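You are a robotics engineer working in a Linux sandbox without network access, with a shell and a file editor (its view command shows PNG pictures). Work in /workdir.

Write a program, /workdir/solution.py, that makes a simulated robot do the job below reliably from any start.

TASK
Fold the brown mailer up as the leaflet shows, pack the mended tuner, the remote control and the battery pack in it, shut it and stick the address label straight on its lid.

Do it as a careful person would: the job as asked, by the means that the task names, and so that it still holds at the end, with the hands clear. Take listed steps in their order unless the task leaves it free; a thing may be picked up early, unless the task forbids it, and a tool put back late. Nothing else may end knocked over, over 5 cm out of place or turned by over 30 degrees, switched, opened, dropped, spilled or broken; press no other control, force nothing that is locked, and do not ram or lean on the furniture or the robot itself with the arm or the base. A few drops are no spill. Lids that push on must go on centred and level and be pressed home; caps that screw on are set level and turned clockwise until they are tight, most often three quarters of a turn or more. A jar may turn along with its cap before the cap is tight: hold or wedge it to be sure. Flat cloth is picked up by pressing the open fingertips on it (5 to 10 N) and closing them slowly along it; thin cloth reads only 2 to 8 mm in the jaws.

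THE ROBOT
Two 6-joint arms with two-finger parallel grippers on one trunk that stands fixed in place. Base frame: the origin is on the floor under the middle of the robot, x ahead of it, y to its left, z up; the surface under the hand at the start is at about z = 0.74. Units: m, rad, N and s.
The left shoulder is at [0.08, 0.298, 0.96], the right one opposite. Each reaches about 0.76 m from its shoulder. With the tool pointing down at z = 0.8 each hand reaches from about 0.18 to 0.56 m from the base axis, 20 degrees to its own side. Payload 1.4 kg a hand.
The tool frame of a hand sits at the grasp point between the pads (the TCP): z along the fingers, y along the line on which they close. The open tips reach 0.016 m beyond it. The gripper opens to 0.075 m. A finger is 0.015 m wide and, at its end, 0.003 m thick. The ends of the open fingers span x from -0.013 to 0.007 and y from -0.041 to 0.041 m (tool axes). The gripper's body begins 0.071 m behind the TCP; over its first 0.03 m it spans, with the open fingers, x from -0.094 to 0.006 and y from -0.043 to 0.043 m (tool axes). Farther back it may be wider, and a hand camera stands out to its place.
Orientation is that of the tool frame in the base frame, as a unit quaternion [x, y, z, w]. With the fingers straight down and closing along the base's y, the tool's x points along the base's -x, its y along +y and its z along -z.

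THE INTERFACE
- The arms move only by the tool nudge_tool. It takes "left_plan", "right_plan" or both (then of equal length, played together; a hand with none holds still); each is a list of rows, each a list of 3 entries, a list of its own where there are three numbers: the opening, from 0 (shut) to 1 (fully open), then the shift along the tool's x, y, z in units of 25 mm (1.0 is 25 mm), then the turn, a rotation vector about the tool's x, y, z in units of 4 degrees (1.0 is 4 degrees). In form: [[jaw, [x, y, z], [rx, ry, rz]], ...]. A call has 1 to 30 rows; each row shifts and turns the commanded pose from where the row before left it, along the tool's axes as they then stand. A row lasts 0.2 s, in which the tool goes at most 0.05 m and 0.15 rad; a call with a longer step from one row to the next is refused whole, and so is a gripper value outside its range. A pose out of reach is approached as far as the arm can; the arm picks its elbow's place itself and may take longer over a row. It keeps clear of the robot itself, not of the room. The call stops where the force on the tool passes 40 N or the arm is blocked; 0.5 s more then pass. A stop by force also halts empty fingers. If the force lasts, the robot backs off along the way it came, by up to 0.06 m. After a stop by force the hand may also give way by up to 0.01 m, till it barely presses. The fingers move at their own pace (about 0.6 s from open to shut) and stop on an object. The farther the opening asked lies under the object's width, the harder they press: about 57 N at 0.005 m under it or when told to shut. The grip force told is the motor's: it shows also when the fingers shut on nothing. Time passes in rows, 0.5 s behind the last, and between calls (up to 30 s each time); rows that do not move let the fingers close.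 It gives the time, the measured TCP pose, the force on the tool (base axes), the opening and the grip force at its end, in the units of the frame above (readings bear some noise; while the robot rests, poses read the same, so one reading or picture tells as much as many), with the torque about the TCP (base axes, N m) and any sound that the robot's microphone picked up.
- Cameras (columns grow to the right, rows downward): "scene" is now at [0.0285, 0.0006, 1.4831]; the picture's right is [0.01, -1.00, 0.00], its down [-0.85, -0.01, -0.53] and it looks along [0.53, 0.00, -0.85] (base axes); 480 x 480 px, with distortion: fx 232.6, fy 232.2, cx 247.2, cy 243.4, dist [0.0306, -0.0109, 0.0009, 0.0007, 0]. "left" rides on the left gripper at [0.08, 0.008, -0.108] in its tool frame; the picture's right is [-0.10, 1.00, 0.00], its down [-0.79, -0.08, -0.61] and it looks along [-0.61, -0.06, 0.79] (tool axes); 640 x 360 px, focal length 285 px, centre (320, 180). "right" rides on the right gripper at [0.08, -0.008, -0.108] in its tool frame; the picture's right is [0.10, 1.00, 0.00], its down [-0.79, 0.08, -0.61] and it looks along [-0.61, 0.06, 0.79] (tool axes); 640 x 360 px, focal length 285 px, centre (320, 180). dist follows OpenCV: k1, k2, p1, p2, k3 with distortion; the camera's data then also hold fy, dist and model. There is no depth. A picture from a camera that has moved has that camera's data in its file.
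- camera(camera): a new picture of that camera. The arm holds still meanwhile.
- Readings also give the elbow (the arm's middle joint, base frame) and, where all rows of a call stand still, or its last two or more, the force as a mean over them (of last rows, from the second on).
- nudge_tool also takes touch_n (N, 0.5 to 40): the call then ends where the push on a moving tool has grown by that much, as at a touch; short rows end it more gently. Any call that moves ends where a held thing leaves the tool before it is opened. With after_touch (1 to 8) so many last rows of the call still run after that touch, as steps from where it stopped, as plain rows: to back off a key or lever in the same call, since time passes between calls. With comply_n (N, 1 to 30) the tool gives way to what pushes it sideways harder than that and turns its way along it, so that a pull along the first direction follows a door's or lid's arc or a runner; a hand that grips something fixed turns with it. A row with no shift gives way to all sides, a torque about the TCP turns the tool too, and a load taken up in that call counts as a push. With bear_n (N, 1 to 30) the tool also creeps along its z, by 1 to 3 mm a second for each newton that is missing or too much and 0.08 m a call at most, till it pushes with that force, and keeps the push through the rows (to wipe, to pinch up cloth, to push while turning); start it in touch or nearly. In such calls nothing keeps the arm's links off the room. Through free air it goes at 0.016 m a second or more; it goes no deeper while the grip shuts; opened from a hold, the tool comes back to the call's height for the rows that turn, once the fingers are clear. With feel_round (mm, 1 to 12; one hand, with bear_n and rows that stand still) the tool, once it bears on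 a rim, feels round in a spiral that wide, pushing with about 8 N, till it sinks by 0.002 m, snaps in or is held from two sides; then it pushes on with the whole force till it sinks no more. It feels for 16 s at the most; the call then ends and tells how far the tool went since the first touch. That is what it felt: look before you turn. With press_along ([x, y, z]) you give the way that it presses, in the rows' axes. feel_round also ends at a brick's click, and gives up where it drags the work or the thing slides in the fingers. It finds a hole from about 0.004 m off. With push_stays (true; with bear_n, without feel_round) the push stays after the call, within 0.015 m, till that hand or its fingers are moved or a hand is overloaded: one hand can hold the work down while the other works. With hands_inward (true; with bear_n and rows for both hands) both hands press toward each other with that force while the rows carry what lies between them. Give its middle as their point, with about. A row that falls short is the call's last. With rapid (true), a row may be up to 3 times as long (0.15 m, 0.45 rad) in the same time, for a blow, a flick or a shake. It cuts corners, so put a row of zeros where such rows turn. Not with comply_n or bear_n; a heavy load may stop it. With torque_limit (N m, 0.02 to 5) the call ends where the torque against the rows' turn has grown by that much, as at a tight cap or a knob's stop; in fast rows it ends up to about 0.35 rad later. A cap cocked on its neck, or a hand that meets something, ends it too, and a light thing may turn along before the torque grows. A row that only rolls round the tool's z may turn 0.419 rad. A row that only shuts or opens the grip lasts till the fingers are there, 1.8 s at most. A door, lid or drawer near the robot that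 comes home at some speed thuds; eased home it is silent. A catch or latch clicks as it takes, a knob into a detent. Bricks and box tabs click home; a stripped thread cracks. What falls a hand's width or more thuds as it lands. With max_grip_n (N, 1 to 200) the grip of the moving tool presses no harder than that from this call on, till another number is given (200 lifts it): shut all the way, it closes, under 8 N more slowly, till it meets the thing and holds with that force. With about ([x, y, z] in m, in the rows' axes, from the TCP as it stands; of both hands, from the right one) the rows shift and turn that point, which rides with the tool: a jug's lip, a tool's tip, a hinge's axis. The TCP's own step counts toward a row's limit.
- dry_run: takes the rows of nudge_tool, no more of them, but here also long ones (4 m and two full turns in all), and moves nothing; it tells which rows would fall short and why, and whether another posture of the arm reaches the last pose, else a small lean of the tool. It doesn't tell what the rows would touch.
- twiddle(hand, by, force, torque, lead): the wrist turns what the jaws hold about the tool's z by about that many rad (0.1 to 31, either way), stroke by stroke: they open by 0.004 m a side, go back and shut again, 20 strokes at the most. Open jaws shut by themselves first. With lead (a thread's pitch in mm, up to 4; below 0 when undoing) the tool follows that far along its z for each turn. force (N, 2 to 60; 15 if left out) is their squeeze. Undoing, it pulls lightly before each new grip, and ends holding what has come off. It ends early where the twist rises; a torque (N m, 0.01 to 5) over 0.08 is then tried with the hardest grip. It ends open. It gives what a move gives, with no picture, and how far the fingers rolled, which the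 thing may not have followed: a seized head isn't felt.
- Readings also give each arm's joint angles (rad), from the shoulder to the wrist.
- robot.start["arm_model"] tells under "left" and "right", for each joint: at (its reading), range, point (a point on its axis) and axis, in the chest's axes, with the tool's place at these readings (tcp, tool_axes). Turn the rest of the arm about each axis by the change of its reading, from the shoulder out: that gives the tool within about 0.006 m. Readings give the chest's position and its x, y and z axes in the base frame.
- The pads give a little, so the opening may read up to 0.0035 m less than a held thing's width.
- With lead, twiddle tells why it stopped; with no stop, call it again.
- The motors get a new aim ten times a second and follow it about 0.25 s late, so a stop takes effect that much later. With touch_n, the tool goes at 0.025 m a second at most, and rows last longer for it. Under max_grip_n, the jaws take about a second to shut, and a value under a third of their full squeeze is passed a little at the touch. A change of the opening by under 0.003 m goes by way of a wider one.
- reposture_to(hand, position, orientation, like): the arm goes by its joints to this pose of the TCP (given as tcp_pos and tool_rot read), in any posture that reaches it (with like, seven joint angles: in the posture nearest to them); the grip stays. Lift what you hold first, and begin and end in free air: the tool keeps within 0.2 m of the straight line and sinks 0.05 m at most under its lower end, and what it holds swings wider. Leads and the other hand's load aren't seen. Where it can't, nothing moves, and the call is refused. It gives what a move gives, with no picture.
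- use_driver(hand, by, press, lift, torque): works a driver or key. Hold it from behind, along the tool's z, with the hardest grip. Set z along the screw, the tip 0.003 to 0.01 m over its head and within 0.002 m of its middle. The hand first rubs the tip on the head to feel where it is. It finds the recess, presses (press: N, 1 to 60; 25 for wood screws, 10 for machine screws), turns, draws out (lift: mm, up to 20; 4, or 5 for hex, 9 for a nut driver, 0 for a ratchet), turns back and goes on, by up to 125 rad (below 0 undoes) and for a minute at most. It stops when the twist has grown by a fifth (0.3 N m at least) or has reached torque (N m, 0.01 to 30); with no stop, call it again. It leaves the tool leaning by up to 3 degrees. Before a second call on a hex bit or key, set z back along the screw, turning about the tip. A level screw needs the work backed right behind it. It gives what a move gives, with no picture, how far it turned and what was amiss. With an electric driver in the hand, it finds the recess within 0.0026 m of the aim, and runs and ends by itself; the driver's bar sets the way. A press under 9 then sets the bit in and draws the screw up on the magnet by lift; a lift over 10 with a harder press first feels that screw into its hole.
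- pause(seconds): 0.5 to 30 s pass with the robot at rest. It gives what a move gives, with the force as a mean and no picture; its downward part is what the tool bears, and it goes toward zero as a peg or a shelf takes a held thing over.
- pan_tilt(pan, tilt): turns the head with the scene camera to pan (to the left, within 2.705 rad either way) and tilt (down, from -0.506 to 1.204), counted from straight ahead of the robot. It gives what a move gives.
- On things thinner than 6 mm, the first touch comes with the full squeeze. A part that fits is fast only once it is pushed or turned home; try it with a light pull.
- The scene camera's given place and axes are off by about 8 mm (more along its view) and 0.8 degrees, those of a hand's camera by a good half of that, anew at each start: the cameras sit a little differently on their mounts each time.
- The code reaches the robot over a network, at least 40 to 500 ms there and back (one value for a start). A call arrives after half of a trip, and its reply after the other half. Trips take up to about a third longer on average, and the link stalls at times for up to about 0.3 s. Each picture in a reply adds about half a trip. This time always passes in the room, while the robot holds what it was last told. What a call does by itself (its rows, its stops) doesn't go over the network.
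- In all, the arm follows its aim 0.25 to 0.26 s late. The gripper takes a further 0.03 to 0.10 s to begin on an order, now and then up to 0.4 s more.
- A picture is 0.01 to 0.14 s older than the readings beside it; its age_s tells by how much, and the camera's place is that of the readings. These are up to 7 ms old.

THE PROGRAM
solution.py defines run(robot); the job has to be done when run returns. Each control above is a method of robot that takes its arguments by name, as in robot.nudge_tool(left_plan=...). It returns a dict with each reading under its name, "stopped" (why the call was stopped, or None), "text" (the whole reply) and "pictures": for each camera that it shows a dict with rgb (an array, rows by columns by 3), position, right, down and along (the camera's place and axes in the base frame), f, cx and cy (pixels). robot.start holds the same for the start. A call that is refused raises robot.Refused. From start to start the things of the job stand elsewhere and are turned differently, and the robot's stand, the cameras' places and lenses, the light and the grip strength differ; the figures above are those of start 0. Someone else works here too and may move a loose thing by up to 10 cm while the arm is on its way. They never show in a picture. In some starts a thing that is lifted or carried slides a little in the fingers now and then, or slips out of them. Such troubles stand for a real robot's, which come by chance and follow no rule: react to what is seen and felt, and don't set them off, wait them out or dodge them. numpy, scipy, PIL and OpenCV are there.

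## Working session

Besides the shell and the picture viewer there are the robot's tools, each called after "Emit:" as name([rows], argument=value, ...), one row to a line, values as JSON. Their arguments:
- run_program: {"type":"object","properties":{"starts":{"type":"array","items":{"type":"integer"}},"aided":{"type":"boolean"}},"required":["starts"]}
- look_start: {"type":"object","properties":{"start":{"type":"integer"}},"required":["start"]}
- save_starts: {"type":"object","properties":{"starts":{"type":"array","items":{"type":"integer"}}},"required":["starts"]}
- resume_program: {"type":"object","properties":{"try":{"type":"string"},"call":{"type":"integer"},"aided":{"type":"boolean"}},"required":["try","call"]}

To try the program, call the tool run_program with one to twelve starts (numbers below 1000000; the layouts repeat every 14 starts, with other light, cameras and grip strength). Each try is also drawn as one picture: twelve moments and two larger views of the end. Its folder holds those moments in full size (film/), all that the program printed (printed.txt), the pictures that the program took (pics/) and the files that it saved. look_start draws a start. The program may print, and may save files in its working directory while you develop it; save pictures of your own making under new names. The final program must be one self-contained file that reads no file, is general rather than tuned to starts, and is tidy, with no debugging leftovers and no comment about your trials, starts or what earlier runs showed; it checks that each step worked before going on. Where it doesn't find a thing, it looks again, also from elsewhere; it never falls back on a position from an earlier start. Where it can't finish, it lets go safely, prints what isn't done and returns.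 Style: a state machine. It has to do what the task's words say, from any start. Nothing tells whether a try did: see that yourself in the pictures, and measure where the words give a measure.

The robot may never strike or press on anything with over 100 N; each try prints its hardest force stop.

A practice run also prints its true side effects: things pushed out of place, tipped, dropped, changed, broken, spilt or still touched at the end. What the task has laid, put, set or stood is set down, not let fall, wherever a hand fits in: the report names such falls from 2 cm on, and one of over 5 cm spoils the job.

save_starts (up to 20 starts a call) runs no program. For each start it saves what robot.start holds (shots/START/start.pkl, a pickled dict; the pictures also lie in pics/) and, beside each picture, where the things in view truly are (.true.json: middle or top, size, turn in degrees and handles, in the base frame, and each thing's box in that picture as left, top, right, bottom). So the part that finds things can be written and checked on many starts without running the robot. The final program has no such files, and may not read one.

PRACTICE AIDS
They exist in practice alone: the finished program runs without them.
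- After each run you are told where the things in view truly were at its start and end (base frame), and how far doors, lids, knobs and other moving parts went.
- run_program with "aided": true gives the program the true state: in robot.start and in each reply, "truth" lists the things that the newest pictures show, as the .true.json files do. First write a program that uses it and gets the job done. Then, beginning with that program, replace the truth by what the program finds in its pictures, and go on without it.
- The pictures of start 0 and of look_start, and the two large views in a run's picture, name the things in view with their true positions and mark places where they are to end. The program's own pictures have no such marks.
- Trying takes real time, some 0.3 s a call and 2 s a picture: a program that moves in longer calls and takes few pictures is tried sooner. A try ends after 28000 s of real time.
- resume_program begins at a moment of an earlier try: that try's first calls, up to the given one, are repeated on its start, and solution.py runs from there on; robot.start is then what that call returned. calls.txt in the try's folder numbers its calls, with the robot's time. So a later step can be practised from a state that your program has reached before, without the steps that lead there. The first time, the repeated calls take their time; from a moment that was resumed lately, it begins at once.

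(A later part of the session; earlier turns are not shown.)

```bash
cd /workdir && cat src/k_label.py src/d_mailer.py src/d_track.py src/d_wares.py
```

```text
# ---------------------------------------------------------------- the address label

FEEDER_TOP = TABLE + 0.075
LID_TOP = 0.078
LABEL_BEND = -0.0167  # from the label's middle to where it bends when its lip is lifted
LAID_PART = Thing("laid part of the label", 0.066, 0.1, 0.0, "white")
LABEL_PLACE = vec(0.002, -0.02, LID_TOP)


def by_lip(label, hand, deg, slope, jaw=0.0, by=(0, 0, 0), pull=0.0, radius=0.032):
    """The lower finger under a corner of a label's lip, which is lifted by deg; hand is 1 for the left corner and -1 for the right one."""
    R = label.R @ rot(Y, slope) @ ori(0, 90, 90 * hand)
    pad = vec(LABEL_BEND - radius * cosd(deg), 0.038 * hand, radius * sind(deg)) + jaw / 2 * vec(sind(slope), 0, cosd(slope))
    return Pose(label.out(pad + by) + 0.014 * R[:, 2], R, jaw, pull * label.R @ unit([0, -0.8 * hand, 1]))


class Label(Lid):
    def turn_parcel(self):
        self.drag(self.labelling_place, 0.0, 0.07, LID_TOP)
        self.park()
        return "peel_label"

    def on_feeder(self, view, near):
        """The label's frame, its lip toward -u, or None if the feeder does not hold it."""
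        frame, match = find_thing(view, LABEL, near, 0.12, 45)
        if match < 1.15:
            return None
        strip, black = np.mgrid[0.058:0.085:5j, -0.04:0.04:9j, 0:1].T[0], colour_layers(view)["black"]
        ways = [Frame(frame.o, wrap(frame.yaw + turn)) for turn in (0, 90, 180, 270) if abs(wrap(frame.yaw + turn)) < 75]
        return max(ways, key=lambda way: view.warp(way.out(strip), black).mean())

    def view_feeder(self, near):
        self.move({self.right: self.viewpoint(self.right, near.o + 0.04 * X, 0, -20, 0, 0.24)}, speed=0.18)
        return self.on_feeder(self.look(self.right), near)

    def peel_label(self):
        """The right hand scoops up a corner of the label's lip, pinches it and pulls it off aslant."""
        right = self.right
        label = self.view_feeder(self.seek(LABEL, right, FEEDER_TOP))
        require(label, "the label is not on its feeder")
        hand = self.label_corner = 1 if right.bearing(label.o) < label.yaw else -1
        self.move({right: by_lip(label, hand, 10, 70, 0.04, (-0.03, 0, 0.05))}, speed=0.18, max_grip_n=200)
        self.move({right: by_lip(label, hand, 10, 70, 0.04, (-0.03, 0, 0.002))})
        self.move(*[{right: by_lip(label, hand, deg, 70, 0.04)} for deg in (14, 30, 45, 65)], speed=0.03)
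        self.move({right: by_lip(label, hand, 70, 70)}, speed=0.02, rest=3)
        for pull in (8, 10, 12, 14, 16, 18):
            self.move({right: by_lip(label, hand, 75, 75, pull=pull)}, speed=0.04)
            if np.linalg.norm(right.now.p - right.goal.p) > 0.045:
                break
        self.move({right: right.now.but(0.03 * Z)}, {right: by_lip(label, hand, 75, 75, by=(0, 0, 0.1))})
        return "lay_label"

    def on_label(self, u, v, z=0.0, jaw=0.0):
        return self.at(LABEL_PLACE + [u, v, z], ori(-75, 40), jaw)

    def lay_label(self):
        """The label is laid on the lid far edge first, straightened by sight and pressed on by the left hand."""
        left, right = self.both

        def held(x, z):
            return {right: by_lip(aim, self.label_corner, 45, 45, by=(x, 0, z))}

        self.move({left: self.on_label(0.025, 0.07, 0.06, JAW_MAX)}, speed=0.2)
        self.locate()
        aim = Frame(self.box.out(LABEL_PLACE), self.box.yaw)
        self.move(held(0.02, 0.08))
        self.move(*[held(x, z) for x, z in ((0.032, 0.056), (0.026, 0.046), (0.012, 0.032), (0.003, 0.016), (0, 0.003))], speed=0.03)
        wanted = Frame(aim.out(-LABEL_BEND * X), aim.yaw)
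        for _ in range(4):
            seen, match = find_thing(self.look(left), LAID_PART, wanted, 0.03, 20)
            require(match > 0.7, "the label is not in the fingers")
            if abs(seen.yaw - wanted.yaw) < 1.2 and np.linalg.norm(seen.o - wanted.o) < 0.006:
                break
            aim = Frame(wanted.out(seen.into(aim.o)), aim.yaw + wanted.yaw - seen.yaw)
            self.move(held(0, 0.003), speed=0.02)
        self.move({left: self.on_label(0.02, 0, 0.03)})
        self.hold_down(left, self.on_label(0.02, 0), 5)
        self.move({right: by_lip(aim, self.label_corner, 45, 45, 0.012, (0, 0, 0.004))}, speed=0.03, rest=3)
        self.move({right: by_lip(aim, self.label_corner, 42, 45, 0.012, radius=0.064)}, speed=0.03)
        self.move({right: by_lip(aim, self.label_corner, 60, 55, 0.012, radius=0.104)})
        self.let_up(left)
        self.move({right: right.goal.but(vec(0, -0.1, 0.02))}, {right: self.parked(right)}, speed=0.2)
        return "press_label"

    def label_on_lid(self):
        """The label's frame on the lid as the left hand sees it, or None."""
        place = Frame(self.box.out(LABEL_PLACE), self.box.yaw)
        self.move({self.left: self.viewpoint(self.left, place.out((0, -0.04, 0)), -15, -10, 0, 0.24)})
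        self.locate()
        frame, match = find_thing(self.look(self.left), LABEL, place, 0.06, 45)
        return frame if match > 1.1 else None

    def press_label(self):
        left, label = self.left, self.label_on_lid()
        require(label, "the label is not on the lid")
        for u, v in np.mgrid[0.033:-0.033:3j, -0.033:0.033:3j].reshape(2, -1).T:
            dab = Pose(label.out((u, v, 0)), self.box.R @ ori(-75, 35))
            self.move({left: dab.but(0.015 * Z)}, rest=0)
            self.move({left: dab}, {left: dab.but(push=-4 * Z)}, speed=0.03)
            self.move({left: dab}, {left: dab.but(0.015 * Z)}, rest=0)
        label = self.label_on_lid()
        require(label, "the label did not stay on the lid")
        self.label_skew = abs(wrap(label.yaw - self.box.yaw, 90))
        self.park()
        return "done"


# ---------------------------------------------------------------- the mailer as it folds

def panel_table():
    """Each panel's parent, hinge point, hinge axis and outline, all on the flat blank. Paired panels are (name, side)."""
    def both_sides(*half):
        return list(half) + [(u, -v) for u, v in half[::-1]]

    table = {"floor": (None, (0, 0), Y, both_sides((-0.064, 0.103), (0.064, 0.103))),
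             "front": ("floor", (-0.064, 0), Y, both_sides((-0.064, 0.1005), (-0.137, 0.1005))),
             "back": ("floor", (0.064, 0), -Y, both_sides((0.064, 0.1005), (0.1377, 0.1005))),
             "lid": ("back", (0.1377, 0), -Y, both_sides((0.1377, 0.092), (0.262, 0.092))),
             "tuck": ("lid", (0.262, 0), -Y, both_sides((0.262, 0.088), (0.305, 0.088), (0.323, 0.08), (0.3295, 0.062)))}
    for s in (1, -1):
        def add(name, parent, hinge, *outline):
            table[name, s] = (parent, (0, s * hinge), s * X, [(u, s * v) for u, v in outline])

        for name, t in (("front", -1), ("back", 1)):
            ear = (0.067, 0.1005), (0.067, 0.157), (0.071, 0.161), (0.119, 0.161), (0.133, 0.136), (0.1346, 0.1005)
            add(name + " ear", name, 0.1005, *[(t * u, v) for u, v in ear])
        add("outer", "floor", 0.103, (-0.0653, 0.103), (-0.0653, 0.1766), (0.0653, 0.1766), (0.0653, 0.103))
        add("top", ("outer", s), 0.1766, (-0.061, 0.1766), (-0.061, 0.1833), (0.061, 0.1833), (0.061, 0.1766))
        add("inner", ("top", s), 0.1833, (-0.061, 0.1833), (-0.058, 0.254), (0.058, 0.254), (0.061, 0.1833))
        add("wing", "lid", 0.092, (0.141, 0.092), (0.165, 0.132), (0.193, 0.157), (0.232, 0.157), (0.2554, 0.092))
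    return {name: (parent, vec(*hinge, CARD / 2), axis, np.array([(u, v, CARD / 2) for u, v in outline]))
            for name, (parent, hinge, axis, outline) in table.items()}


PANELS = panel_table()


def placement(panel, folds):
    """The turn and shift that take a panel from the flat blank to where the folds (degrees by panel) put it."""
    parent, hinge, axis, _ = PANELS[panel]
    if parent is None:
        return np.eye(3), np.zeros(3)
    R, t = placement(parent, folds)
    turn = rot(axis, folds.get(panel, 0.0))
    return R @ turn, t + R @ (hinge - turn @ hinge)


def folded(panel, folds, points):
    R, t = placement(panel, folds)
    return np.asarray(points, float) @ R.T + t


def crease_moment(deg, length):
    """The moment (N m) with which a crease of some length resists its first folding."""
    return 1.1 * length * np.clip(deg / 10, 0, 1)


# ---------------------------------------------------------------- following the mailer by its edges

SLAB = corners((0.0, -0.4, 0.88), (0.152, 0.4, 0.892))  # the beam that carries the arms
HINGED = list(PANELS)[1:]
DIRECTIONS = 12
NEAR_MOVES = np.mgrid[-21:22:3, -18:19:3, -9:10:1.5].reshape(3, -1).T  # mm along u and v, degrees
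FAR_MOVES = np.mgrid[-110:111:5, -110:111:5, -24:25:3].reshape(3, -1).T


def hangs_on(panel, hinge):
    return panel is not None and (panel == hinge or hangs_on(PANELS[panel][0], hinge))


def edge_table(spacing=0.007):
    """Points along each panel's outline, each with the piece of outline that it stands for; a hinge counts once."""
    table = {}
    for name in HINGED:
        outline = PANELS[name][3]
        hinges = [(hinge, axis) for parent, hinge, axis, _ in PANELS.values() if parent == name]
        pieces = []
        for a, b in zip(outline, np.roll(outline, -1, 0)):
            n = int(np.linalg.norm(b - a) / spacing)
            if n > 1 and not any(np.linalg.norm(np.cross((a + b) / 2 - hinge, axis)) < 1e-4 for hinge, axis in hinges):
                pieces += [(a + (b - a) * (i + 0.5) / n, (b - a) / n) for i in range(n)]
        table[name] = np.array(pieces)
    return table


def edge_filter(angle):
    """An even and an odd filter for an edge of one direction, as one complex kernel."""
    y, x = np.mgrid[-5:6, -5:6]
    along, across = x * np.cos(angle) + y * np.sin(angle), y * np.cos(angle) - x * np.sin(angle)
    window, wave = np.exp(-0.5 * ((along / 3.5) ** 2 + (across / 1.2) ** 2)), np.exp(1.3j * across)
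    return (window * (wave - np.average(wave, weights=window)) / window.sum()).astype(np.complex64)


EDGES = edge_table()
EDGE_TURNS_ON = np.array([[hangs_on(name, hinge) for hinge in HINGED] for name in HINGED for _ in EDGES[name]])
EDGE_FILTERS = [edge_filter(np.pi * k / DIRECTIONS) for k in range(DIRECTIONS)]


def grown(mask, radius):
    return cv2.dilate(mask.astype(np.uint8), cv2.getStructuringElement(cv2.MORPH_ELLIPSE, (2 * radius + 1,) * 2)) > 0


def silhouette(view, parts):
    """Where convex parts lie in a picture."""
    mask = np.zeros(view.rgb.shape[:2], np.uint8)
    for part in parts:
        ahead = part[(part - view.p) @ view.R[:, 2] > 0.02]
        if len(ahead) > 2 and np.linalg.norm(part - view.p, axis=1).min() > 0.04:
            cv2.fillConvexPoly(mask, cv2.convexHull(view.project(ahead).round().astype(np.int32)), 1)
    return mask > 0


class Shape:
    """The edges of the mailer with given folds, in its own axes."""

    def __init__(self, folds):
        self.placed = {name: placement(name, folds) for name in PANELS}
        edges = np.concatenate([EDGES[name] @ self.placed[name][0].T + [self.placed[name][1], np.zeros(3)] for name in HINGED])
        self.points, self.pieces = edges[:, 0], edges[:, 1]

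    def seen_from(self, eye, which):
        """The numbers of those among the edge points that no panel hides."""
        points = self.points[which]
        rays = (eye - points) / np.linalg.norm(eye - points, axis=1, keepdims=True)
        hidden = np.zeros(len(points), bool)
        for name, (R, t) in self.placed.items():
            starts, ways, outline = (points - t) @ R, rays @ R, PANELS[name][3]
            distance = (CARD / 2 - starts[:, 2]) / (ways[:, 2] + 1e-9)
            inward = np.diff(outline, axis=0, append=outline[:1])[:, [1, 0, 2]] * [-1, 1, 0]
            sides = (starts + distance[:, None] * ways) @ inward.T > (outline * inward).sum(1)
            hidden |= (distance > 0.002) & (sides.all(1) | ~sides.any(1))
        return np.flatnonzero(which)[~hidden]

    def motions(self, k):
        """How edge points move for a millimetre along u and v, and for a degree of yaw and of each fold."""
        axes = np.array([Z] + [self.placed[name][0] @ PANELS[name][2] for name in HINGED])
        pivots = np.array([np.zeros(3)] + [self.placed[name][0] @ PANELS[name][1] + self.placed[name][1] for name in HINGED])
        turns = np.cross(np.radians(axes), self.points[k, None] - pivots) * np.c_[np.ones(len(k)), EDGE_TURNS_ON[k]][..., None]
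        return np.concatenate([np.broadcast_to([0.001 * X, 0.001 * Y], (len(k), 2, 3)), turns], 1)


class EdgeMap:
    """How much each pixel of a picture speaks for an edge of card in each direction."""

    def __init__(self, view):
        self.view, self.scale = view, 0.5 if isinstance(view, HandView) else 1.0

        def small(image):
            return cv2.resize(image.astype(np.float32), None, fx=self.scale, fy=self.scale, interpolation=cv2.INTER_AREA)

        grey = np.log(small(view.rgb) @ np.float32([0.3, 0.4, 0.3]) + 20)
        energy = np.array([cv2.filter2D(grey, -1, f.real.copy()) ** 2 + cv2.filter2D(grey, -1, f.imag.copy()) ** 2 for f in EDGE_FILTERS])
        self.open = ~grown(small(view.robot) > 0.3, 3)
        self.open[:2] = self.open[-2:] = self.open[:, :2] = self.open[:, -2:] = False
        card = grown(small(brownness(view.rgb) | (view.rgb.max(-1) < 70)) > 0.5, 2)
        self.strength = energy / (cv2.dilate(energy.max(0), np.ones((3, 3))) + 0.008 ** 2) * (self.open & card)
        self.votes = np.array([cv2.GaussianBlur(s, (0, 0), 1.0) - 0.7 * cv2.blur(s, (15, 15)) for s in self.strength])
        self.votes -= self.open * np.where(card, 0.03, 0.3)

    def pixels(self, points):
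        return (self.view.project(points) + 0.5) * self.scale - 0.5

    def trace(self, frame, shape, which):
        """The edge points in view: their numbers, pixels, directions (rad) and weights."""
        k = shape.seen_from(frame.into(self.view.p), which)
        pixels = self.pixels(frame.out(shape.points[k]))
        piece = self.pixels(frame.out(shape.points[k] + shape.pieces[k])) - pixels
        near = self.view.inside(pixels / self.scale, -40) & ((frame.out(shape.points[k]) - self.view.p) @ self.view.R[:, 2] > 0.06)
        return k[near], pixels[near], np.arctan2(piece[near, 1], piece[near, 0]), np.minimum(np.linalg.norm(piece[near], axis=1) / 3, 1)

    def at(self, layers, pixels, angles):
        x, y = [np.clip(pixels[..., i] + 0.5, 0, n - 1).astype(int) for i, n in enumerate(self.open.shape[::-1])]
        return layers[np.rint(angles * DIRECTIONS / np.pi).astype(int) % len(layers), y, x]

    def score(self, frame, shape, which, moves):
        """The votes for some of the edges, for each move (mm along u and v, degrees) of the mailer from a frame."""
        k, _, angles, weights = self.trace(frame, shape, which)
        turns, index = np.unique(moves[:, 2], return_inverse=True)
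        turned = np.array([Frame(frame.o, frame.yaw + turn).out(shape.points[k]) for turn in turns], np.float32)
        shifts = (0.001 * moves[:, :2] @ frame.R.T[:2]).astype(np.float32)
        return self.at(self.votes, self.pixels(turned[index] + shifts[:, None]), angles) @ weights


def moved(frame, move):
    return Frame(frame.out([0.001 * move[0], 0.001 * move[1], 0]), frame.yaw + move[2])


def search_mailer(maps, frame, folds, loose, moves=NEAR_MOVES):
    """Tries moves from a frame and, for the best ones, all angles of the loose folds, given as {panel: degrees either way}."""
    def turning_on(hinges):
        return EDGE_TURNS_ON[:, [HINGED.index(hinge) for hinge in hinges]].any(1)

    def score(trial, which):
        shape = Shape({**folds, **trial})
        under_table = (shape.points[which, 2] < -0.003).any()
        return sum(edges.score(frame, shape, which, moves) for edges in maps) - 100 * under_table

    sparse = np.arange(len(EDGE_TURNS_ON)) % 2 == 0
    total = 2 * score({}, ~turning_on(loose) & sparse) - 1.5 * np.minimum(np.linalg.norm(moves / [10, 10, 5], axis=1), 4)
    best = np.union1d(np.argsort(-total)[:60], np.argsort(-total - 2 * score({}, turning_on(loose) & sparse))[:40])
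    moves, total, folds = moves[best], total[best], dict(folds)
    for hinge in sorted(loose, key=HINGED.index):
        angles = folds[hinge] + loose[hinge] * np.linspace(-1, 1, 2 * int(max(min(loose[hinge] / 1.5, 8), loose[hinge] / 3.5)) + 1)
        angles = np.unique(np.clip(angles, -20, 120))
        which = turning_on([hinge]) & ~turning_on([other for other in loose if other != hinge and hangs_on(other, hinge)])
        scores = np.array([score({hinge: angle}, which) - 2.5 * abs(angle - folds[hinge]) / min(loose[hinge], 45) for angle in angles])
        total = total + scores.max(0)
        folds[hinge] = angles[scores[:, total.argmax()].argmax()]
    return moved(frame, moves[total.argmax()]), folds


def fit_mailer(maps, frame, folds):
    """Draws place and folds to the nearest edges seen. Gives them, and the share of the edges in view that were found."""
    offsets = np.arange(-3, 4)
    spread = np.r_[6, 6, 3, np.full(len(HINGED), 7), np.full(2 * len(maps), 0.5)]
    state, n = np.zeros(len(spread)), 3 + len(HINGED)

    def result():
        return moved(frame, state[:3]), {name: folds[name] + change for name, change in zip(HINGED, state[3:n])}

    for reach in (2.5, 1.5, 1.2):
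        place, shape = result()[0], Shape(result()[1])
        rows, misses, weights, in_view = [], [], [], 1e-6
        for i, edges in enumerate(maps):
            k, pixels, angles, weight = edges.trace(place, shape, np.ones(len(shape.points), bool))
            across = np.c_[-np.sin(angles), np.cos(angles)]
            J = np.zeros((len(k), len(state)))
            J[:, :n] = ((edges.pixels(place.out(shape.points[k, None] + shape.motions(k))) - pixels[:, None]) * across[:, None]).sum(-1)
            J[:, n + 2 * i:n + 2 * i + 2] = across
            pixels = pixels + state[n + 2 * i:n + 2 * i + 2]
            found = edges.at(edges.strength, pixels[:, None] + offsets[:, None] * across[:, None], angles[:, None]) * np.exp(-0.15 * (offsets / reach) ** 2)
            rows.append(J)
            misses.append(found ** 3 @ offsets / ((found ** 3).sum(1) + 1e-9) + J @ state)
            weights.append(weight * found.max(1) ** 2)
            in_view += weight @ edges.at(edges.open[None], pixels, angles)
        J, misses, weights = map(np.concatenate, (rows, misses, weights))
        for _ in range(4):
            fitting = weights / (1 + (1.5 * (J @ state - misses) / reach) ** 4)
            state = np.linalg.solve(J.T * fitting @ J + 4 * np.diag(spread ** -2.0), J.T * fitting @ misses)
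    return *result(), fitting.sum() / in_view


def track_mailer(views, frame, folds, loose):
    """The mailer's frame and folds and how well they fit; where they fit badly nearby, the last view is searched far around."""
    maps = [EdgeMap(view) for view in views]
    near = fit_mailer(maps, *search_mailer(maps, frame, folds, loose))
    if near[2] > 0.33:
        return near
    elsewhere = search_mailer(maps[-1:], frame, folds, {}, FAR_MOVES)[0]
    far = fit_mailer(maps, *search_mailer(maps, elsewhere, folds, loose))
    return far if far[2] > near[2] + 0.04 else near


# ---------------------------------------------------------------- the goods and the label in pictures

Thing = namedtuple("Thing", "name length width height colour")
TUNER = Thing("mended tuner", 0.099, 0.054, 0.018, "black")
REMOTE = Thing("remote control", 0.132, 0.04, 0.016, "grey")
BATTERY = Thing("battery pack", 0.026, 0.054, 0.016, "green")  # each is gripped across its width
LABEL = Thing("address label", 0.1, 0.1, 0.0, "white")


def colour_layers(view):
    """For each colour 1 where a picture shows it, -1 where it does not and 0 where that is open. Solid is all but wood and card."""
    r, g, b = cv2.GaussianBlur(view.rgb.astype(np.float32), (0, 0), 0.7).transpose(2, 0, 1)
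    brown, warmth, light = brownness(view.rgb), (r - b) / (r + b + 100), r + g + b
    solid = np.clip(2.5 - 5 * warmth / np.median(np.r_[warmth[brown], 0.25]), -1, 1)
    patches = ndimage.label((solid < 0) | view.robot)[0]
    solid[np.bincount(patches.ravel())[patches] < 0.004 * solid.size] = 1  # brown print is no wood
    light = light / np.median(np.r_[light[brown], 350])
    green = np.sign(g - 1.2 * np.maximum(r, b) - 5)
    shown = {"solid": 1, "green": green, "white": np.clip(4 * light - 3.6, -1, 1),
             "grey": np.minimum(-green, np.where(light > 0.6, 1, 0.3)), "black": np.minimum(-green, np.where(light < 1, 1, 0.3))}
    return {colour: (np.minimum(solid, layer) * ~view.robot).astype(np.float32) for colour, layer in shown.items()}


def grid_round(frame, reach, step):
    n = int(reach / step)
    return frame.out(np.mgrid[-n:n + 1, -n:n + 1, 0:1].T[0] * step)


def outside_by(frame, thing, points):
    """How far points lie outside a thing's outline."""
    return (np.abs(frame.into(points)[..., :2]) - [thing.length / 2, thing.width / 2]).max(-1)


def find_thing(view, thing, near, reach, turn=90):
    """A thing's frame, within a reach and a turn of a frame on its level, and how well it matches there (up to 2)."""
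    layers = colour_layers(view)
    radius = np.hypot(thing.length, thing.width) / 2 + 0.018
    for step, turns in ((0.003, np.arange(-turn, turn + 1, 5)), (0.001, np.arange(-5, 5.1, 0.5))):
        points, cells = grid_round(near, reach + radius, step), grid_round(Frame(np.zeros(3), 0), radius, step)
        own, around = [np.minimum(view.warp(points, layers[colour]), view.warp(points + thing.height * Z, layers[colour]))
                       for colour in (thing.colour, "solid" if thing.height else thing.colour)]
        found = []
        for by in turns:
            out = outside_by(Frame(np.zeros(3), by), thing, cells).astype(np.float32)
            inner, ring = np.clip(-out / 0.005, 0, 1), np.clip(1 - np.abs(out / 0.005 - 1), 0, 1)
            score = cv2.matchTemplate(own, inner / inner.sum(), cv2.TM_CCORR) - cv2.matchTemplate(around, ring / ring.sum(), cv2.TM_CCORR)
            i, j = np.add(np.unravel_index(score.argmax(), score.shape), len(cells) // 2)
            found.append((Frame(points[i, j], near.yaw + by), score.max()))
        (near, match), reach = max(found, key=lambda one: one[1]), 0.006
    return near, match
```

```bash
cd /workdir && cat src/b_cam.py src/c_blank.py; cat build.sh; cat src/exp60.py src/exp70.py; cat mock.py
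```

```text
# ---------------------------------------------------------------- pictures

class View:
    """A picture with its camera; p and R (columns right, down, along) may be corrected afterwards."""
    doubt = (0.008, 0.012)  # m, rad by which they may be off

    def __init__(self, picture):
        self.rgb = np.asarray(picture["rgb"], np.uint8)
        self.p = np.array(picture["position"], float)
        self.R = Rotation.from_matrix(np.array([picture[k] for k in ("right", "down", "along")]).T).as_matrix()
        self.f = vec(picture["f"], picture.get("fy", picture["f"]))
        self.c = vec(picture["cx"], picture["cy"]) - 0.5
        self.dist = np.array(picture.get("dist", np.zeros(5)), float)
        self.size = self.rgb.shape[1::-1]

    def project(self, points, p=None, R=None):
        local = (np.asarray(points) - (self.p if p is None else p)) @ (self.R if R is None else R)
        depth = np.maximum(local[..., 2], 1e-3)
        x, y = np.clip(local[..., 0] / depth, -50, 50), np.clip(local[..., 1] / depth, -50, 50)
        if self.dist.any():
            k1, k2, p1, p2, _ = self.dist
            r2 = np.minimum(x * x + y * y, 2.5)
            gain = 1 + r2 * (k1 + k2 * r2) + 2 * (p1 * y + p2 * x)
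            x, y = x * gain + p2 * r2, y * gain + p1 * r2
        return np.stack([x * self.f[0] + self.c[0], y * self.f[1] + self.c[1]], -1)

    def rays(self, pixels):
        K = np.array([[self.f[0], 0, self.c[0]], [0, self.f[1], self.c[1]], [0, 0, 1]])
        xy = cv2.undistortPoints(np.asarray(pixels, float).reshape(-1, 1, 2), K, self.dist).reshape(-1, 2)
        return np.c_[xy, np.ones(len(xy))] @ self.R.T

    def on_level(self, pixels, z):
        rays = self.rays(pixels)
        return self.p + rays * ((z - self.p[2]) / rays[:, 2:])

    def inside(self, pixels, margin=0):
        return ((pixels >= margin) & (pixels <= np.array(self.size) - 1 - margin)).all(-1)

    def warp(self, points, image=None):
        """The picture's colours at a grid of points."""
        uv = self.project(points).astype(np.float32)
        return cv2.remap(self.rgb if image is None else image, uv[..., 0], uv[..., 1], cv2.INTER_LINEAR)


# ---------------------------------------------------------------- the flat blank
# The mailer's own axes: u from the front wall to the lid, v to the left, origin under the middle of its floor.

CARD = 0.003
SLOT = 0.0045


def crease_list():
    """The creases, cuts and slots of the flat blank: two ends and the width of the dark band."""
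    lines = [((u, -half), (u, half), 0.006) for u, half in ((-0.064, 0.096), (0.064, 0.096), (0.1377, 0.088), (0.262, 0.084))]
    for s in (1, -1):
        lines += [((-0.058, s * 0.103), (0.058, s * 0.103), 0.006), ((-0.056, s * 0.18), (0.056, s * 0.18), 0.012),
                  ((-0.126, s * 0.1002), (-0.072, s * 0.1002), 0.006), ((0.072, s * 0.1002), (0.126, s * 0.1002), 0.006),
                  ((0.146, s * 0.092), (0.254, s * 0.092), 0.006)]
        for t in (1, -1):
            lines += [((t * 0.0662, s * 0.11), (t * 0.0662, s * 0.154), 0.002), ((t * 0.022, s * 0.0968), (t * 0.045, s * 0.0968), SLOT)]
    return lines


def crease_pieces(length):
    """The creases cut in short pieces: middles, directions, widths."""
    pieces = []
    for a, b, width in crease_list():
        a, b = vec(*a, CARD), vec(*b, CARD)
        n = max(1, round(np.linalg.norm(b - a) / length))
        pieces += [(a + (b - a) * (i + 0.5) / n, unit(b - a), width) for i in range(n)]
    return [np.array(column) for column in zip(*pieces)]


class Frame:
    def __init__(self, origin, yaw):
        self.o, self.yaw, self.R = np.array(origin, float), yaw, rot(Z, yaw)

    def out(self, points):
        return self.o + np.asarray(points, float) @ self.R.T

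    def into(self, points):
        return (np.asarray(points, float) - self.o) @ self.R

    def toward(self, other, share):
        return Frame(self.o + share * (other.o - self.o), self.yaw + share * (other.yaw - self.yaw))


def brownness(rgb):
    """Where a picture shows card or wood."""
    r, g, b = cv2.GaussianBlur(rgb, (0, 0), 1.0).astype(np.float32).transpose(2, 0, 1) + 1
    return (r > 1.25 * b) & (r > 1.02 * g) & (g > 1.1 * b) & (r > 55)


def log_grey(view):
    """Log brightness; not a number where the picture is not brown."""
    grey = np.log(view.rgb.astype(np.float32) @ np.float32([0.35, 0.55, 0.1]) + 4)
    grey[~ndimage.binary_erosion(ndimage.binary_closing(brownness(view.rgb), iterations=3))] = np.nan
    return grey


def darkness_map(view, frame, us, vs, step):
    """Narrow dark bands, seen from above on a grid in a frame."""
    u, v = np.meshgrid(np.arange(*us, step), np.arange(*vs, step), indexing="ij")
    points = frame.out(np.stack([u, v, np.full_like(u, CARD)], -1))
    grey = view.warp(points, log_grey(view))
    known = np.isfinite(grey) & view.inside(view.project(points), 2)
    grey, weight = np.where(known, grey, 0).astype(np.float32), known.astype(np.float32)

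    def blur(size):
        return cv2.GaussianBlur(grey, (0, 0), size / step) / (cv2.GaussianBlur(weight, (0, 0), size / step) + 1e-6)

    return np.clip(blur(0.006) - blur(0.002), -0.03, 0.03) * weight


def match_creases(view, near, reach, turns):
    """The blank's frame by a search within reach of near, and how well the creases match there."""
    step, us, vs = 0.002, vec(-0.13, 0.28), vec(-0.2, 0.2)
    shape = (len(np.arange(*us, step)), len(np.arange(*vs, step)))
    drawn, card = np.zeros(shape, np.float32), np.zeros(shape, np.float32)

    def cell(p):
        return round((p[1] - vs[0]) / step), round((p[0] - us[0]) / step)

    for a, b, width in crease_list():
        cv2.line(drawn, cell(a), cell(b), 1.0, max(2, round(width / step) - 1))
    for a, b in (((-0.125, -0.14), (0.125, 0.14)), ((-0.055, -0.2), (0.055, 0.2)), ((0.1, -0.1), (0.28, 0.1))):
        cv2.rectangle(card, cell(a), cell(b), 1.0, -1)
    pattern = (cv2.GaussianBlur(drawn, (0, 0), 1.2) - cv2.GaussianBlur(drawn, (0, 0), 3.5)) * card
    best = (-1.0, near)
    for turn in turns:
        frame = Frame(near.o, near.yaw + turn)
        dark = darkness_map(view, frame, us + [-reach, reach], vs + [-reach, reach], step)
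        energy = cv2.matchTemplate(dark * dark, card, cv2.TM_CCORR) + 2e-5 * card.sum()
        score = cv2.matchTemplate(dark, pattern, cv2.TM_CCORR) / np.sqrt(energy * (pattern ** 2).sum())
        i, j = np.unravel_index(score.argmax(), score.shape)
        if score[i, j] > best[0]:
            best = (score[i, j], Frame(frame.out([i * step - reach, j * step - reach, 0]), frame.yaw))
    return best[1], best[0]


def find_creases(view, frame, reach, length=0.02):
    """Pieces of crease near where a frame puts them: their middles and directions, and the pixels where they are seen."""
    middles, ways, widths = crease_pieces(length)
    across = np.abs(np.cross(Z, ways))
    step = 0.0005
    offsets = np.arange(-reach - 0.024, reach + 0.0241, step)
    along = np.linspace(-0.45, 0.45, 15) * length
    points = frame.out(middles[:, None, None] + along[None, :, None, None] * ways[:, None, None]
                       + offsets[None, None, :, None] * across[:, None, None])
    flat = points.reshape(-1, len(offsets), 3)
    grey = np.where(view.inside(view.project(flat), 2), view.warp(flat, log_grey(view)), np.nan)
    dips = []
    for width, profile in zip(widths, grey.reshape(points.shape[:3]).mean(1)):
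        gap = round((0.5 * width + 0.002) / step)
        smooth = ndimage.gaussian_filter1d(profile, 0.2 * width / step, truncate=2)
        before, after = np.roll(smooth, gap) - smooth, np.roll(smooth, -gap) - smooth
        dip = np.nan_to_num((before + after) / 2 - 0.25 * np.maximum(np.abs(before - after) - 0.1, 0), nan=-1)
        dips.append(dip / 0.06 * (dip < 0.25) if width > 0.005 else dip / 0.1)
    dips = np.array(dips)
    guess = np.zeros(len(dips))
    if reach > 0.004:
        votes = np.clip(dips - 0.2, 0, np.where(widths > 0.005, 1, 2)[:, None])
        for axis in (0, 1):
            group = across[:, axis] > 0.5
            guess[group] = best_shear(votes[group], middles[group], offsets, reach)
    near = np.where(np.abs(offsets - guess[:, None]) <= min(reach, 0.004), dips, -1)
    rows, k = np.arange(len(near)), near.argmax(1).clip(1, len(offsets) - 2)
    good = (near[rows, k] > 0.4) & (np.minimum(near[rows, k - 1], near[rows, k + 1]) > 0) & (widths != SLOT)
    return middles[good], ways[good], view.project(frame.out(middles + offsets[k, None] * across))[good]


def best_shear(votes, middles, offsets, reach):
    """The offsets, linear over the blank, that collect the most votes."""
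    step = offsets[1] - offsets[0]
    weight = votes.max(1) + 1e-6
    places = middles[:, :2] - np.average(middles[:, :2], 0, weight)
    slopes = np.linspace(-1, 1, 17) * min(0.08, 4 * reach)
    a, b, c = np.meshgrid(slopes, slopes, np.arange(-reach, reach, 2 * step), indexing="ij")
    trials = np.c_[a.ravel(), b.ravel()] @ places.T + c.reshape(-1, 1)
    index = np.rint((trials - offsets[0]) / step).astype(int).clip(0, len(offsets) - 1)
    return trials[votes[np.arange(len(votes)), index].sum(1).argmax()]


def line_misses(view, frame, seen, p=None, R=None):
    """By how many pixels the seen pieces lie beside their lines."""
    middles, ways, pixels = seen
    a = view.project(frame.out(middles), p, R)
    d = view.project(frame.out(middles + 0.002 * ways), p, R) - a
    return (d[:, 0] * (pixels - a)[:, 1] - d[:, 1] * (pixels - a)[:, 0]) / (np.linalg.norm(d, axis=1) + 1e-9)


def read_blank(view, frame):
    """Places a view's camera by the creases of the blank that it shows, and keeps those. Tells whether they agree well."""
    p, R = view.p, view.R

    def camera(x):
        return p + x[:3], expm(x[3:]) @ R

    x, shown = np.zeros(6), match_creases(view, frame, 0.04, np.arange(-8, 9, 2))[0]
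    for reach in (0.012, 0.006, 0.004):
        seen, weights = find_creases(view, shown, reach), 1.0
        if len(seen[0]) < 12:
            return False
        for scale in (10.0, 4.0, 2.0, 1.5):
            x = newton_step(lambda x: np.r_[weights * line_misses(view, frame, seen, *camera(x)), x / np.repeat(view.doubt, 3)], x)
            missed = line_misses(view, frame, seen, *camera(x))
            weights = 1 / np.sqrt(1 + (missed / scale) ** 4)
        (view.p, view.R), shown = camera(x), frame
    fitting = np.abs(missed) < 2
    view.seen = [column[fitting] for column in seen]
    return fitting.sum() >= 20 and fitting.mean() > 0.75


# ---------------------------------------------------------------- the arms' true geometry

class HandView(View):
    """A hand camera's picture, placed by the arm's corrected geometry."""
    doubt = (0.015, 0.06)

    def __init__(self, picture, arm):
        super().__init__(picture)
        p, R, _ = arm.fk(arm.q)
        self.arm, self.q, self.width = arm, arm.q - PLAY * arm.way, arm.width
        self.on_tool = R.T @ (self.p - p), R.T @ self.R
        self.place()

    def mounted(self):
        return self.on_tool[0] + self.arm.mount[:3], expm(self.arm.mount[3:]) @ self.on_tool[1]

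    def place(self):
        p, R, _ = self.arm.true_fk(self.q)
        place, axes = self.mounted()
        self.p, self.R = p + R @ place, R @ axes


def finger_corners(width):
    return np.array([[0.0065, s * (width / 2 + 0.0012), 0.0] for s in (1, -1)])


def find_fingertips(views):
    """Pixels of the two fingers' corners, from pictures with the same opening."""
    view = views[0]
    grey = np.percentile([v.rgb[..., 0] for v in views], 70, axis=0).astype(np.float32)
    found = []
    for x, y in view.project(finger_corners(view.width), *view.mounted()).astype(int):
        patch = cv2.resize(grey[y - 20:y + 20, x - 20:x + 20], None, fx=4, fy=4, interpolation=cv2.INTER_CUBIC)
        labels, _ = ndimage.label(patch < (np.percentile(patch, 2) + np.percentile(patch, 70)) / 2)
        rows, columns = np.nonzero(labels == np.bincount(labels[labels > 0]).argmax())
        top = rows < rows.min() + 6
        found.append((vec(columns[top].mean() + 0.5, rows.min()) / 4 - 0.5) + [x - 20, y - 20])
    return np.array(found)


def fit_arms(views, frame, tips):
    """Fits the arms' errors and the blank's frame to the creases and fingertips seen; gives the frame."""
    first = {view.arm: view for view in views}
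    for view in views:
        view.place()

    def apply(x):
        for arm, errors in zip(first, x[3:].reshape(len(first), -1)):
            if not np.array_equal(errors, arm.errors):
                arm.set_errors(errors.copy())
                for view in views:
                    if view.arm is arm:
                        view.place()
        blank = Frame(frame.o + [x[0], x[1], 0], frame.yaw + np.degrees(x[2]))
        return blank, np.concatenate([line_misses(view, blank, view.seen) for view in views])

    def misses(x):
        out = [apply(x)[1] * weights, x[:3] / [0.03, 0.03, 0.05]]
        for arm, view in first.items():
            out.append((arm.errors - ERROR_GUESS) / ERROR_SPREAD)
            if arm in tips:
                out.append(2 * (view.project(finger_corners(view.width), *view.mounted()) - tips[arm]).ravel())
        return np.concatenate(out)

    x, weights = np.concatenate([np.zeros(3)] + [arm.errors for arm in first]), 0.4
    for scale in (20.0, 4.0, 2.0, 1.5, 1.5):
        x = newton_step(misses, x)
        blank, missed = apply(x)
        weights = 0.4 / np.sqrt(1 + (missed / scale) ** 4)
    for arm in first:
        arm.goal = Pose(*arm.true_fk(arm.q_goal)[:2], arm.goal.jaw)
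    return blank
cat src/[a-z]_*.py src/dev.py src/$1.py > solution.py
def run(robot):
    machine(Job(Spy(robot)),'survey',('done',))
import os
def run(robot):
    j=Job(Spy(robot));machine(j,'survey',('make_room',));j.goods={}
    for x,y,yaw in eval(os.environ['P']):
        print('PLAN ---',x,y,yaw);j.box=j.closing_place=j.labelling_place=Frame([x,y,TABLE],yaw);j.folds.update({'back':86,'lid':-3,'tuck':0,WINGS[0]:0,WINGS[1]:0})
        machine(j,*eval(os.environ['S']));j.park()
"""Kinematic stand-in for the robot: catches crashes and reach problems offline."""
import sys, pickle, json, runpy, os, numpy as np
from scipy.spatial.transform import Rotation as Rot
sys.path.insert(0,'/workdir/src')
import kin
class Mock:
    class Refused(Exception): pass
    def __init__(s,n):
        s.start=pickle.load(open(f'/workdir/shots/{n}/start.pkl','rb'))
        T={}
        for c in ['scene','left','right']:
            for t in json.load(open(f'/workdir/shots/{n}/pics/000_{c}.true.json'))['things']: T[t['name']]=t
        s.truth=list(T.values()); s.start['truth']=s.truth
        s.K={h:kin.Kin(s.start,h) for h in('left','right')}
        s.q={h:k.q0.copy() for h,k in s.K.items()}; s.qc={h:k.q0.copy() for h,k in s.K.items()}
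        s.c={h:k.fk(k.q0) for h,k in s.K.items()}; s.w={h:0.075 for h in s.K}; s.t=0; s.calls=0
    def adopt(s,j):
        s.j=j;s.truth=[]
        for h,a in j.arms.items():
            s.q[h]=a.q.copy();s.qc[h]=a.q.copy();s.c[h]=(a.sent.p.copy(),a.sent.R.copy())
    def rep(s):
        r={'stopped':None,'text':'t: 0','t':s.t,'truth':s.truth,'pictures':{}}
        for h in s.K:
            r[h+'_joint angles']=list(np.insert(s.q[h],2,0)); r[h+'_gripper_width']=s.w[h]; r[h+'_ft_force']=[0,0,0]; r[h+'_torque']=[0,0,0]; r[h+'_gripper_force']=0
            p,R=s.K[h].fk(s.q[h]); r[h+'_tcp_pos']=list(p); r[h+'_tool_rot']=list(Rot.from_matrix(R).as_quat())
        return r
    def nudge_tool(s,**kw):
        s.calls+=1
        n=max(len(kw.get(h+'_plan',[])) for h in s.K);assert n<=30;worst={}
        for i in range(n):
            for h in s.K:
                if not kw.get(h+'_plan'): continue
                j,d,w=kw[h+'_plan'][i]
                d=np.array(d)*0.025;w=np.radians(np.array(w)*4)
                assert np.linalg.norm(d)<=0.05 and np.linalg.norm(w)<=0.15 and 0<=j<=1
                p,R=s.c[h]; s.c[h]=(p+R@d,R@Rot.from_rotvec(w).as_matrix()); s.w[h]=j*0.075
                s.qc[h],e=s.K[h].ik(*s.c[h],s.qc[h],8)
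                f=np.array([0.005,0.0165+0.016*np.sin(s.qc[h][1]),0.0175,0.015,0.0125,0.0125])
                s.q[h]=np.clip(s.q[h],s.qc[h]-f,s.qc[h]+f)
            for k,v in s.margins(kw,i==n-1).items(): worst[k]=min(v,worst.get(k,1))
        w=' '.join(f'{k}:{v*1000:.0f}' for k,v in worst.items() if v<(-0.012 if 'body' in k else 0.012 if k=='arms' else 0))
        if w: s.say('   !! margin',w)
        s.t+=0.2*n+0.9
        for h in s.K: s.q[h]=s.j.arms[h].q_goal.copy()
        return s.rep()
    def margins(s,kw,last):
        S={};o={};D=lambda a,b:np.linalg.norm(a[:,None]-b,axis=2).min()
        slab=lambda v:np.hypot(np.maximum(v[:,0]-0.15,0),np.maximum(np.maximum(v[:,2]-0.89,0.81-v[:,2]),0)).min()
        def sk(h,q):
            p,R,pts,_=s.K[h].fk(q,True)
            return (np.vstack([np.linspace(pts[i],pts[i+1],12) for i in (2,3,4)]),np.linspace(pts[5],p,8),(p+R@[0.085,0,-0.119])[None])
        for h in s.K:
            S[h]=sk(h,s.qc[h]);o[h[0]+'body']=min(slab(S[h][0])-0.068,slab(S[h][2])-0.03)
        P=[(S['left'],S['right'])]+[(S[h],sk(k,s.j.arms[k].q_goal)) for h,k in (('left','right'),('right','left')) if kw.get(h+'_plan') and (last or not kw.get(k+'_plan'))]
        o['arms']=min(D(a[0],b[0]) for a,b in P)-0.1;o['hand-arm']=min(min(D(a[0],b[1]),D(a[1],b[0])) for a,b in P)-0.09;o['cam-arm']=min(min(D(a[0],b[2]),D(a[2],b[0])) for a,b in P)-0.06
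        return o
    def pause(s,seconds): s.t+=seconds; return s.rep()
    def reposture_to(s,**k): return s.rep()
    def pan_tilt(s,**k): return s.rep()
    def camera(s,camera): return {'stopped':None,'text':'taken','truth':s.truth,'pictures':{camera:s.start['pictures'][camera]}}
def parked_view(g,j,n):
    import glob,cv2
    P=[sorted(glob.glob(d+'/pics/*_scene.png'))[1] for d in sorted(glob.glob('/workdir/runs/09*_start*')+glob.glob('/workdir/runs/1*_start*')) if int(d.split('start')[1])%14==n and len(glob.glob(d+'/pics/*_scene.png'))>1]
    p=P[0] if P else f'/workdir/shots/{n}/pics/000_scene.png'
    d=json.load(open(p[:-3]+'json'));d['rgb']=cv2.imread(p)[...,::-1].copy();v=g['View'](d);g['read_blank'](v,j.box);v.robot=j.look().robot;return v
def stubs(g):
    J=g['Job'];F=g['Frame']
    def true(T):
        t=g['TR'][T.name];return F([*t['centre'][:2],0.815 if T is g['LABEL'] else 0.74],t['yaw']+(0 if T is g['TUNER'] else 90))
    J.seek=lambda j,T,*a,**k:getattr(j,'goods',{}).get(T) or true(T)
    g['find_thing']=lambda v,T,near,*a:(near,2)
    J.on_feeder=lambda j,v,near:near
if __name__=='__main__':
    np.seterr(all="ignore")
    os.makedirs('/tmp/mock'+sys.argv[1],exist_ok=True); os.chdir('/tmp/mock'+sys.argv[1])
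    m=Mock(int(sys.argv[1])); g={'__name__':'sol'}; exec(compile(open('/workdir/solution.py').read(),'/workdir/solution.py','exec'),g)
    def measure(j):
        t=g['TR']['brown mailer'];j.box=g['Frame']([*t['centre'][:2],.74],t['yaw']+90)
    g['Job'].measure_arms=measure; g['Job'].find_blank=lambda j:j.park(); g['Job'].measure_head=lambda j,v:parked_view(g,j,int(sys.argv[1])); g['Job'].settle=lambda j:0; stubs(g)
    m.say=g['print'];init=g['Body'].__init__
    def hook(j,r): m.j=j;init(j,r)
    g['Body'].__init__=hook
    sys.path.insert(0,'/workdir');import clear
    LOW=[];OBS=clear.obstacles(int(sys.argv[1]))
    mv=g['Body'].move;aims=g['Arm'].aims;rec={}
    def aims2(a,poses,lead):
        q=a.q_goal
        for p in poses: q=a.solve(p.p,p.R,q)[0];rec.setdefault(a,[]).append((q,p.jaw))
        return aims(a,poses,lead)
    mv=g['_move']
    def move(j,*k,**o):
        rec.clear();r=mv(j,*k,**o);n=max(len(v) for v in rec.values());worst=(99,)
        for i in sorted(set(list(range(0,n,2))+[n-1])):
            st=[rec[a][i] if a in rec else (a.q_goal,a.goal.jaw) for a in j.arms.values()]
            if np.linalg.norm(np.subtract(*[a.fk(q)[0] for a,(q,w) in zip(j.arms.values(),st)]))>0.4: continue
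            c=clear.near(*[{k:v[::2] for k,v in clear.armparts(a,q,w).items()} for a,(q,w) in zip(j.arms.values(),st)],0.012)
            if c: worst=min(worst,c[0]+(f'{i+1}/{n}',))
        if worst[0]<99: m.say('   !! hands',*worst)
        worst=(99,);O={**{k:v for k,v in OBS.items() if k in('feeder','table')},**{T.name[:6]:(clear.Frame(f.o+[0,0,0.008],f.yaw),np.array([T.length,T.width,0.018])/2) for T,f in getattr(j,'goods',{}).items() if g['STATE'] not in('pack','make_room')}}
        for a,v in rec.items():
            for i in sorted(set(list(range(0,n,3))+[n-1])):
                parts={k:p[::2] for k,p in clear.armparts(a,*v[i]).items()};c=clear.room(parts,O,0.008);P=np.vstack(list(parts.values()));LOW.append((g['STATE'],a.hand,P[P[:,2]<0.80]))
                if c: worst=min(worst,c[0]+(a.hand[0],f'{i+1}/{n}',))
        if worst[0]<99: m.say('   !! room',*worst)
        return r
    g['_move']=move;g['Arm'].aims=aims2
    if 'resume(robot' in open('/workdir/solution.py').read().split('def run(')[-1]: m.start['truth']=[]
    g['run'](m)
    pickle.dump((LOW,m.j.taken,m.j.fold_place.o),open('low.pkl','wb'));print('time',round(m.t),'calls',m.calls); out=[]
    for l in open('log.txt'):
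        if l.startswith('PLAN'): print(l.strip())
        elif '!!' in l: out.append(l.strip()[3:80].replace('margin ',''))
        elif out: print(l.split(':')[0].strip()[:36],'<-','; '.join(out));out=[]
    if out: print('end <-','; '.join(out))
```

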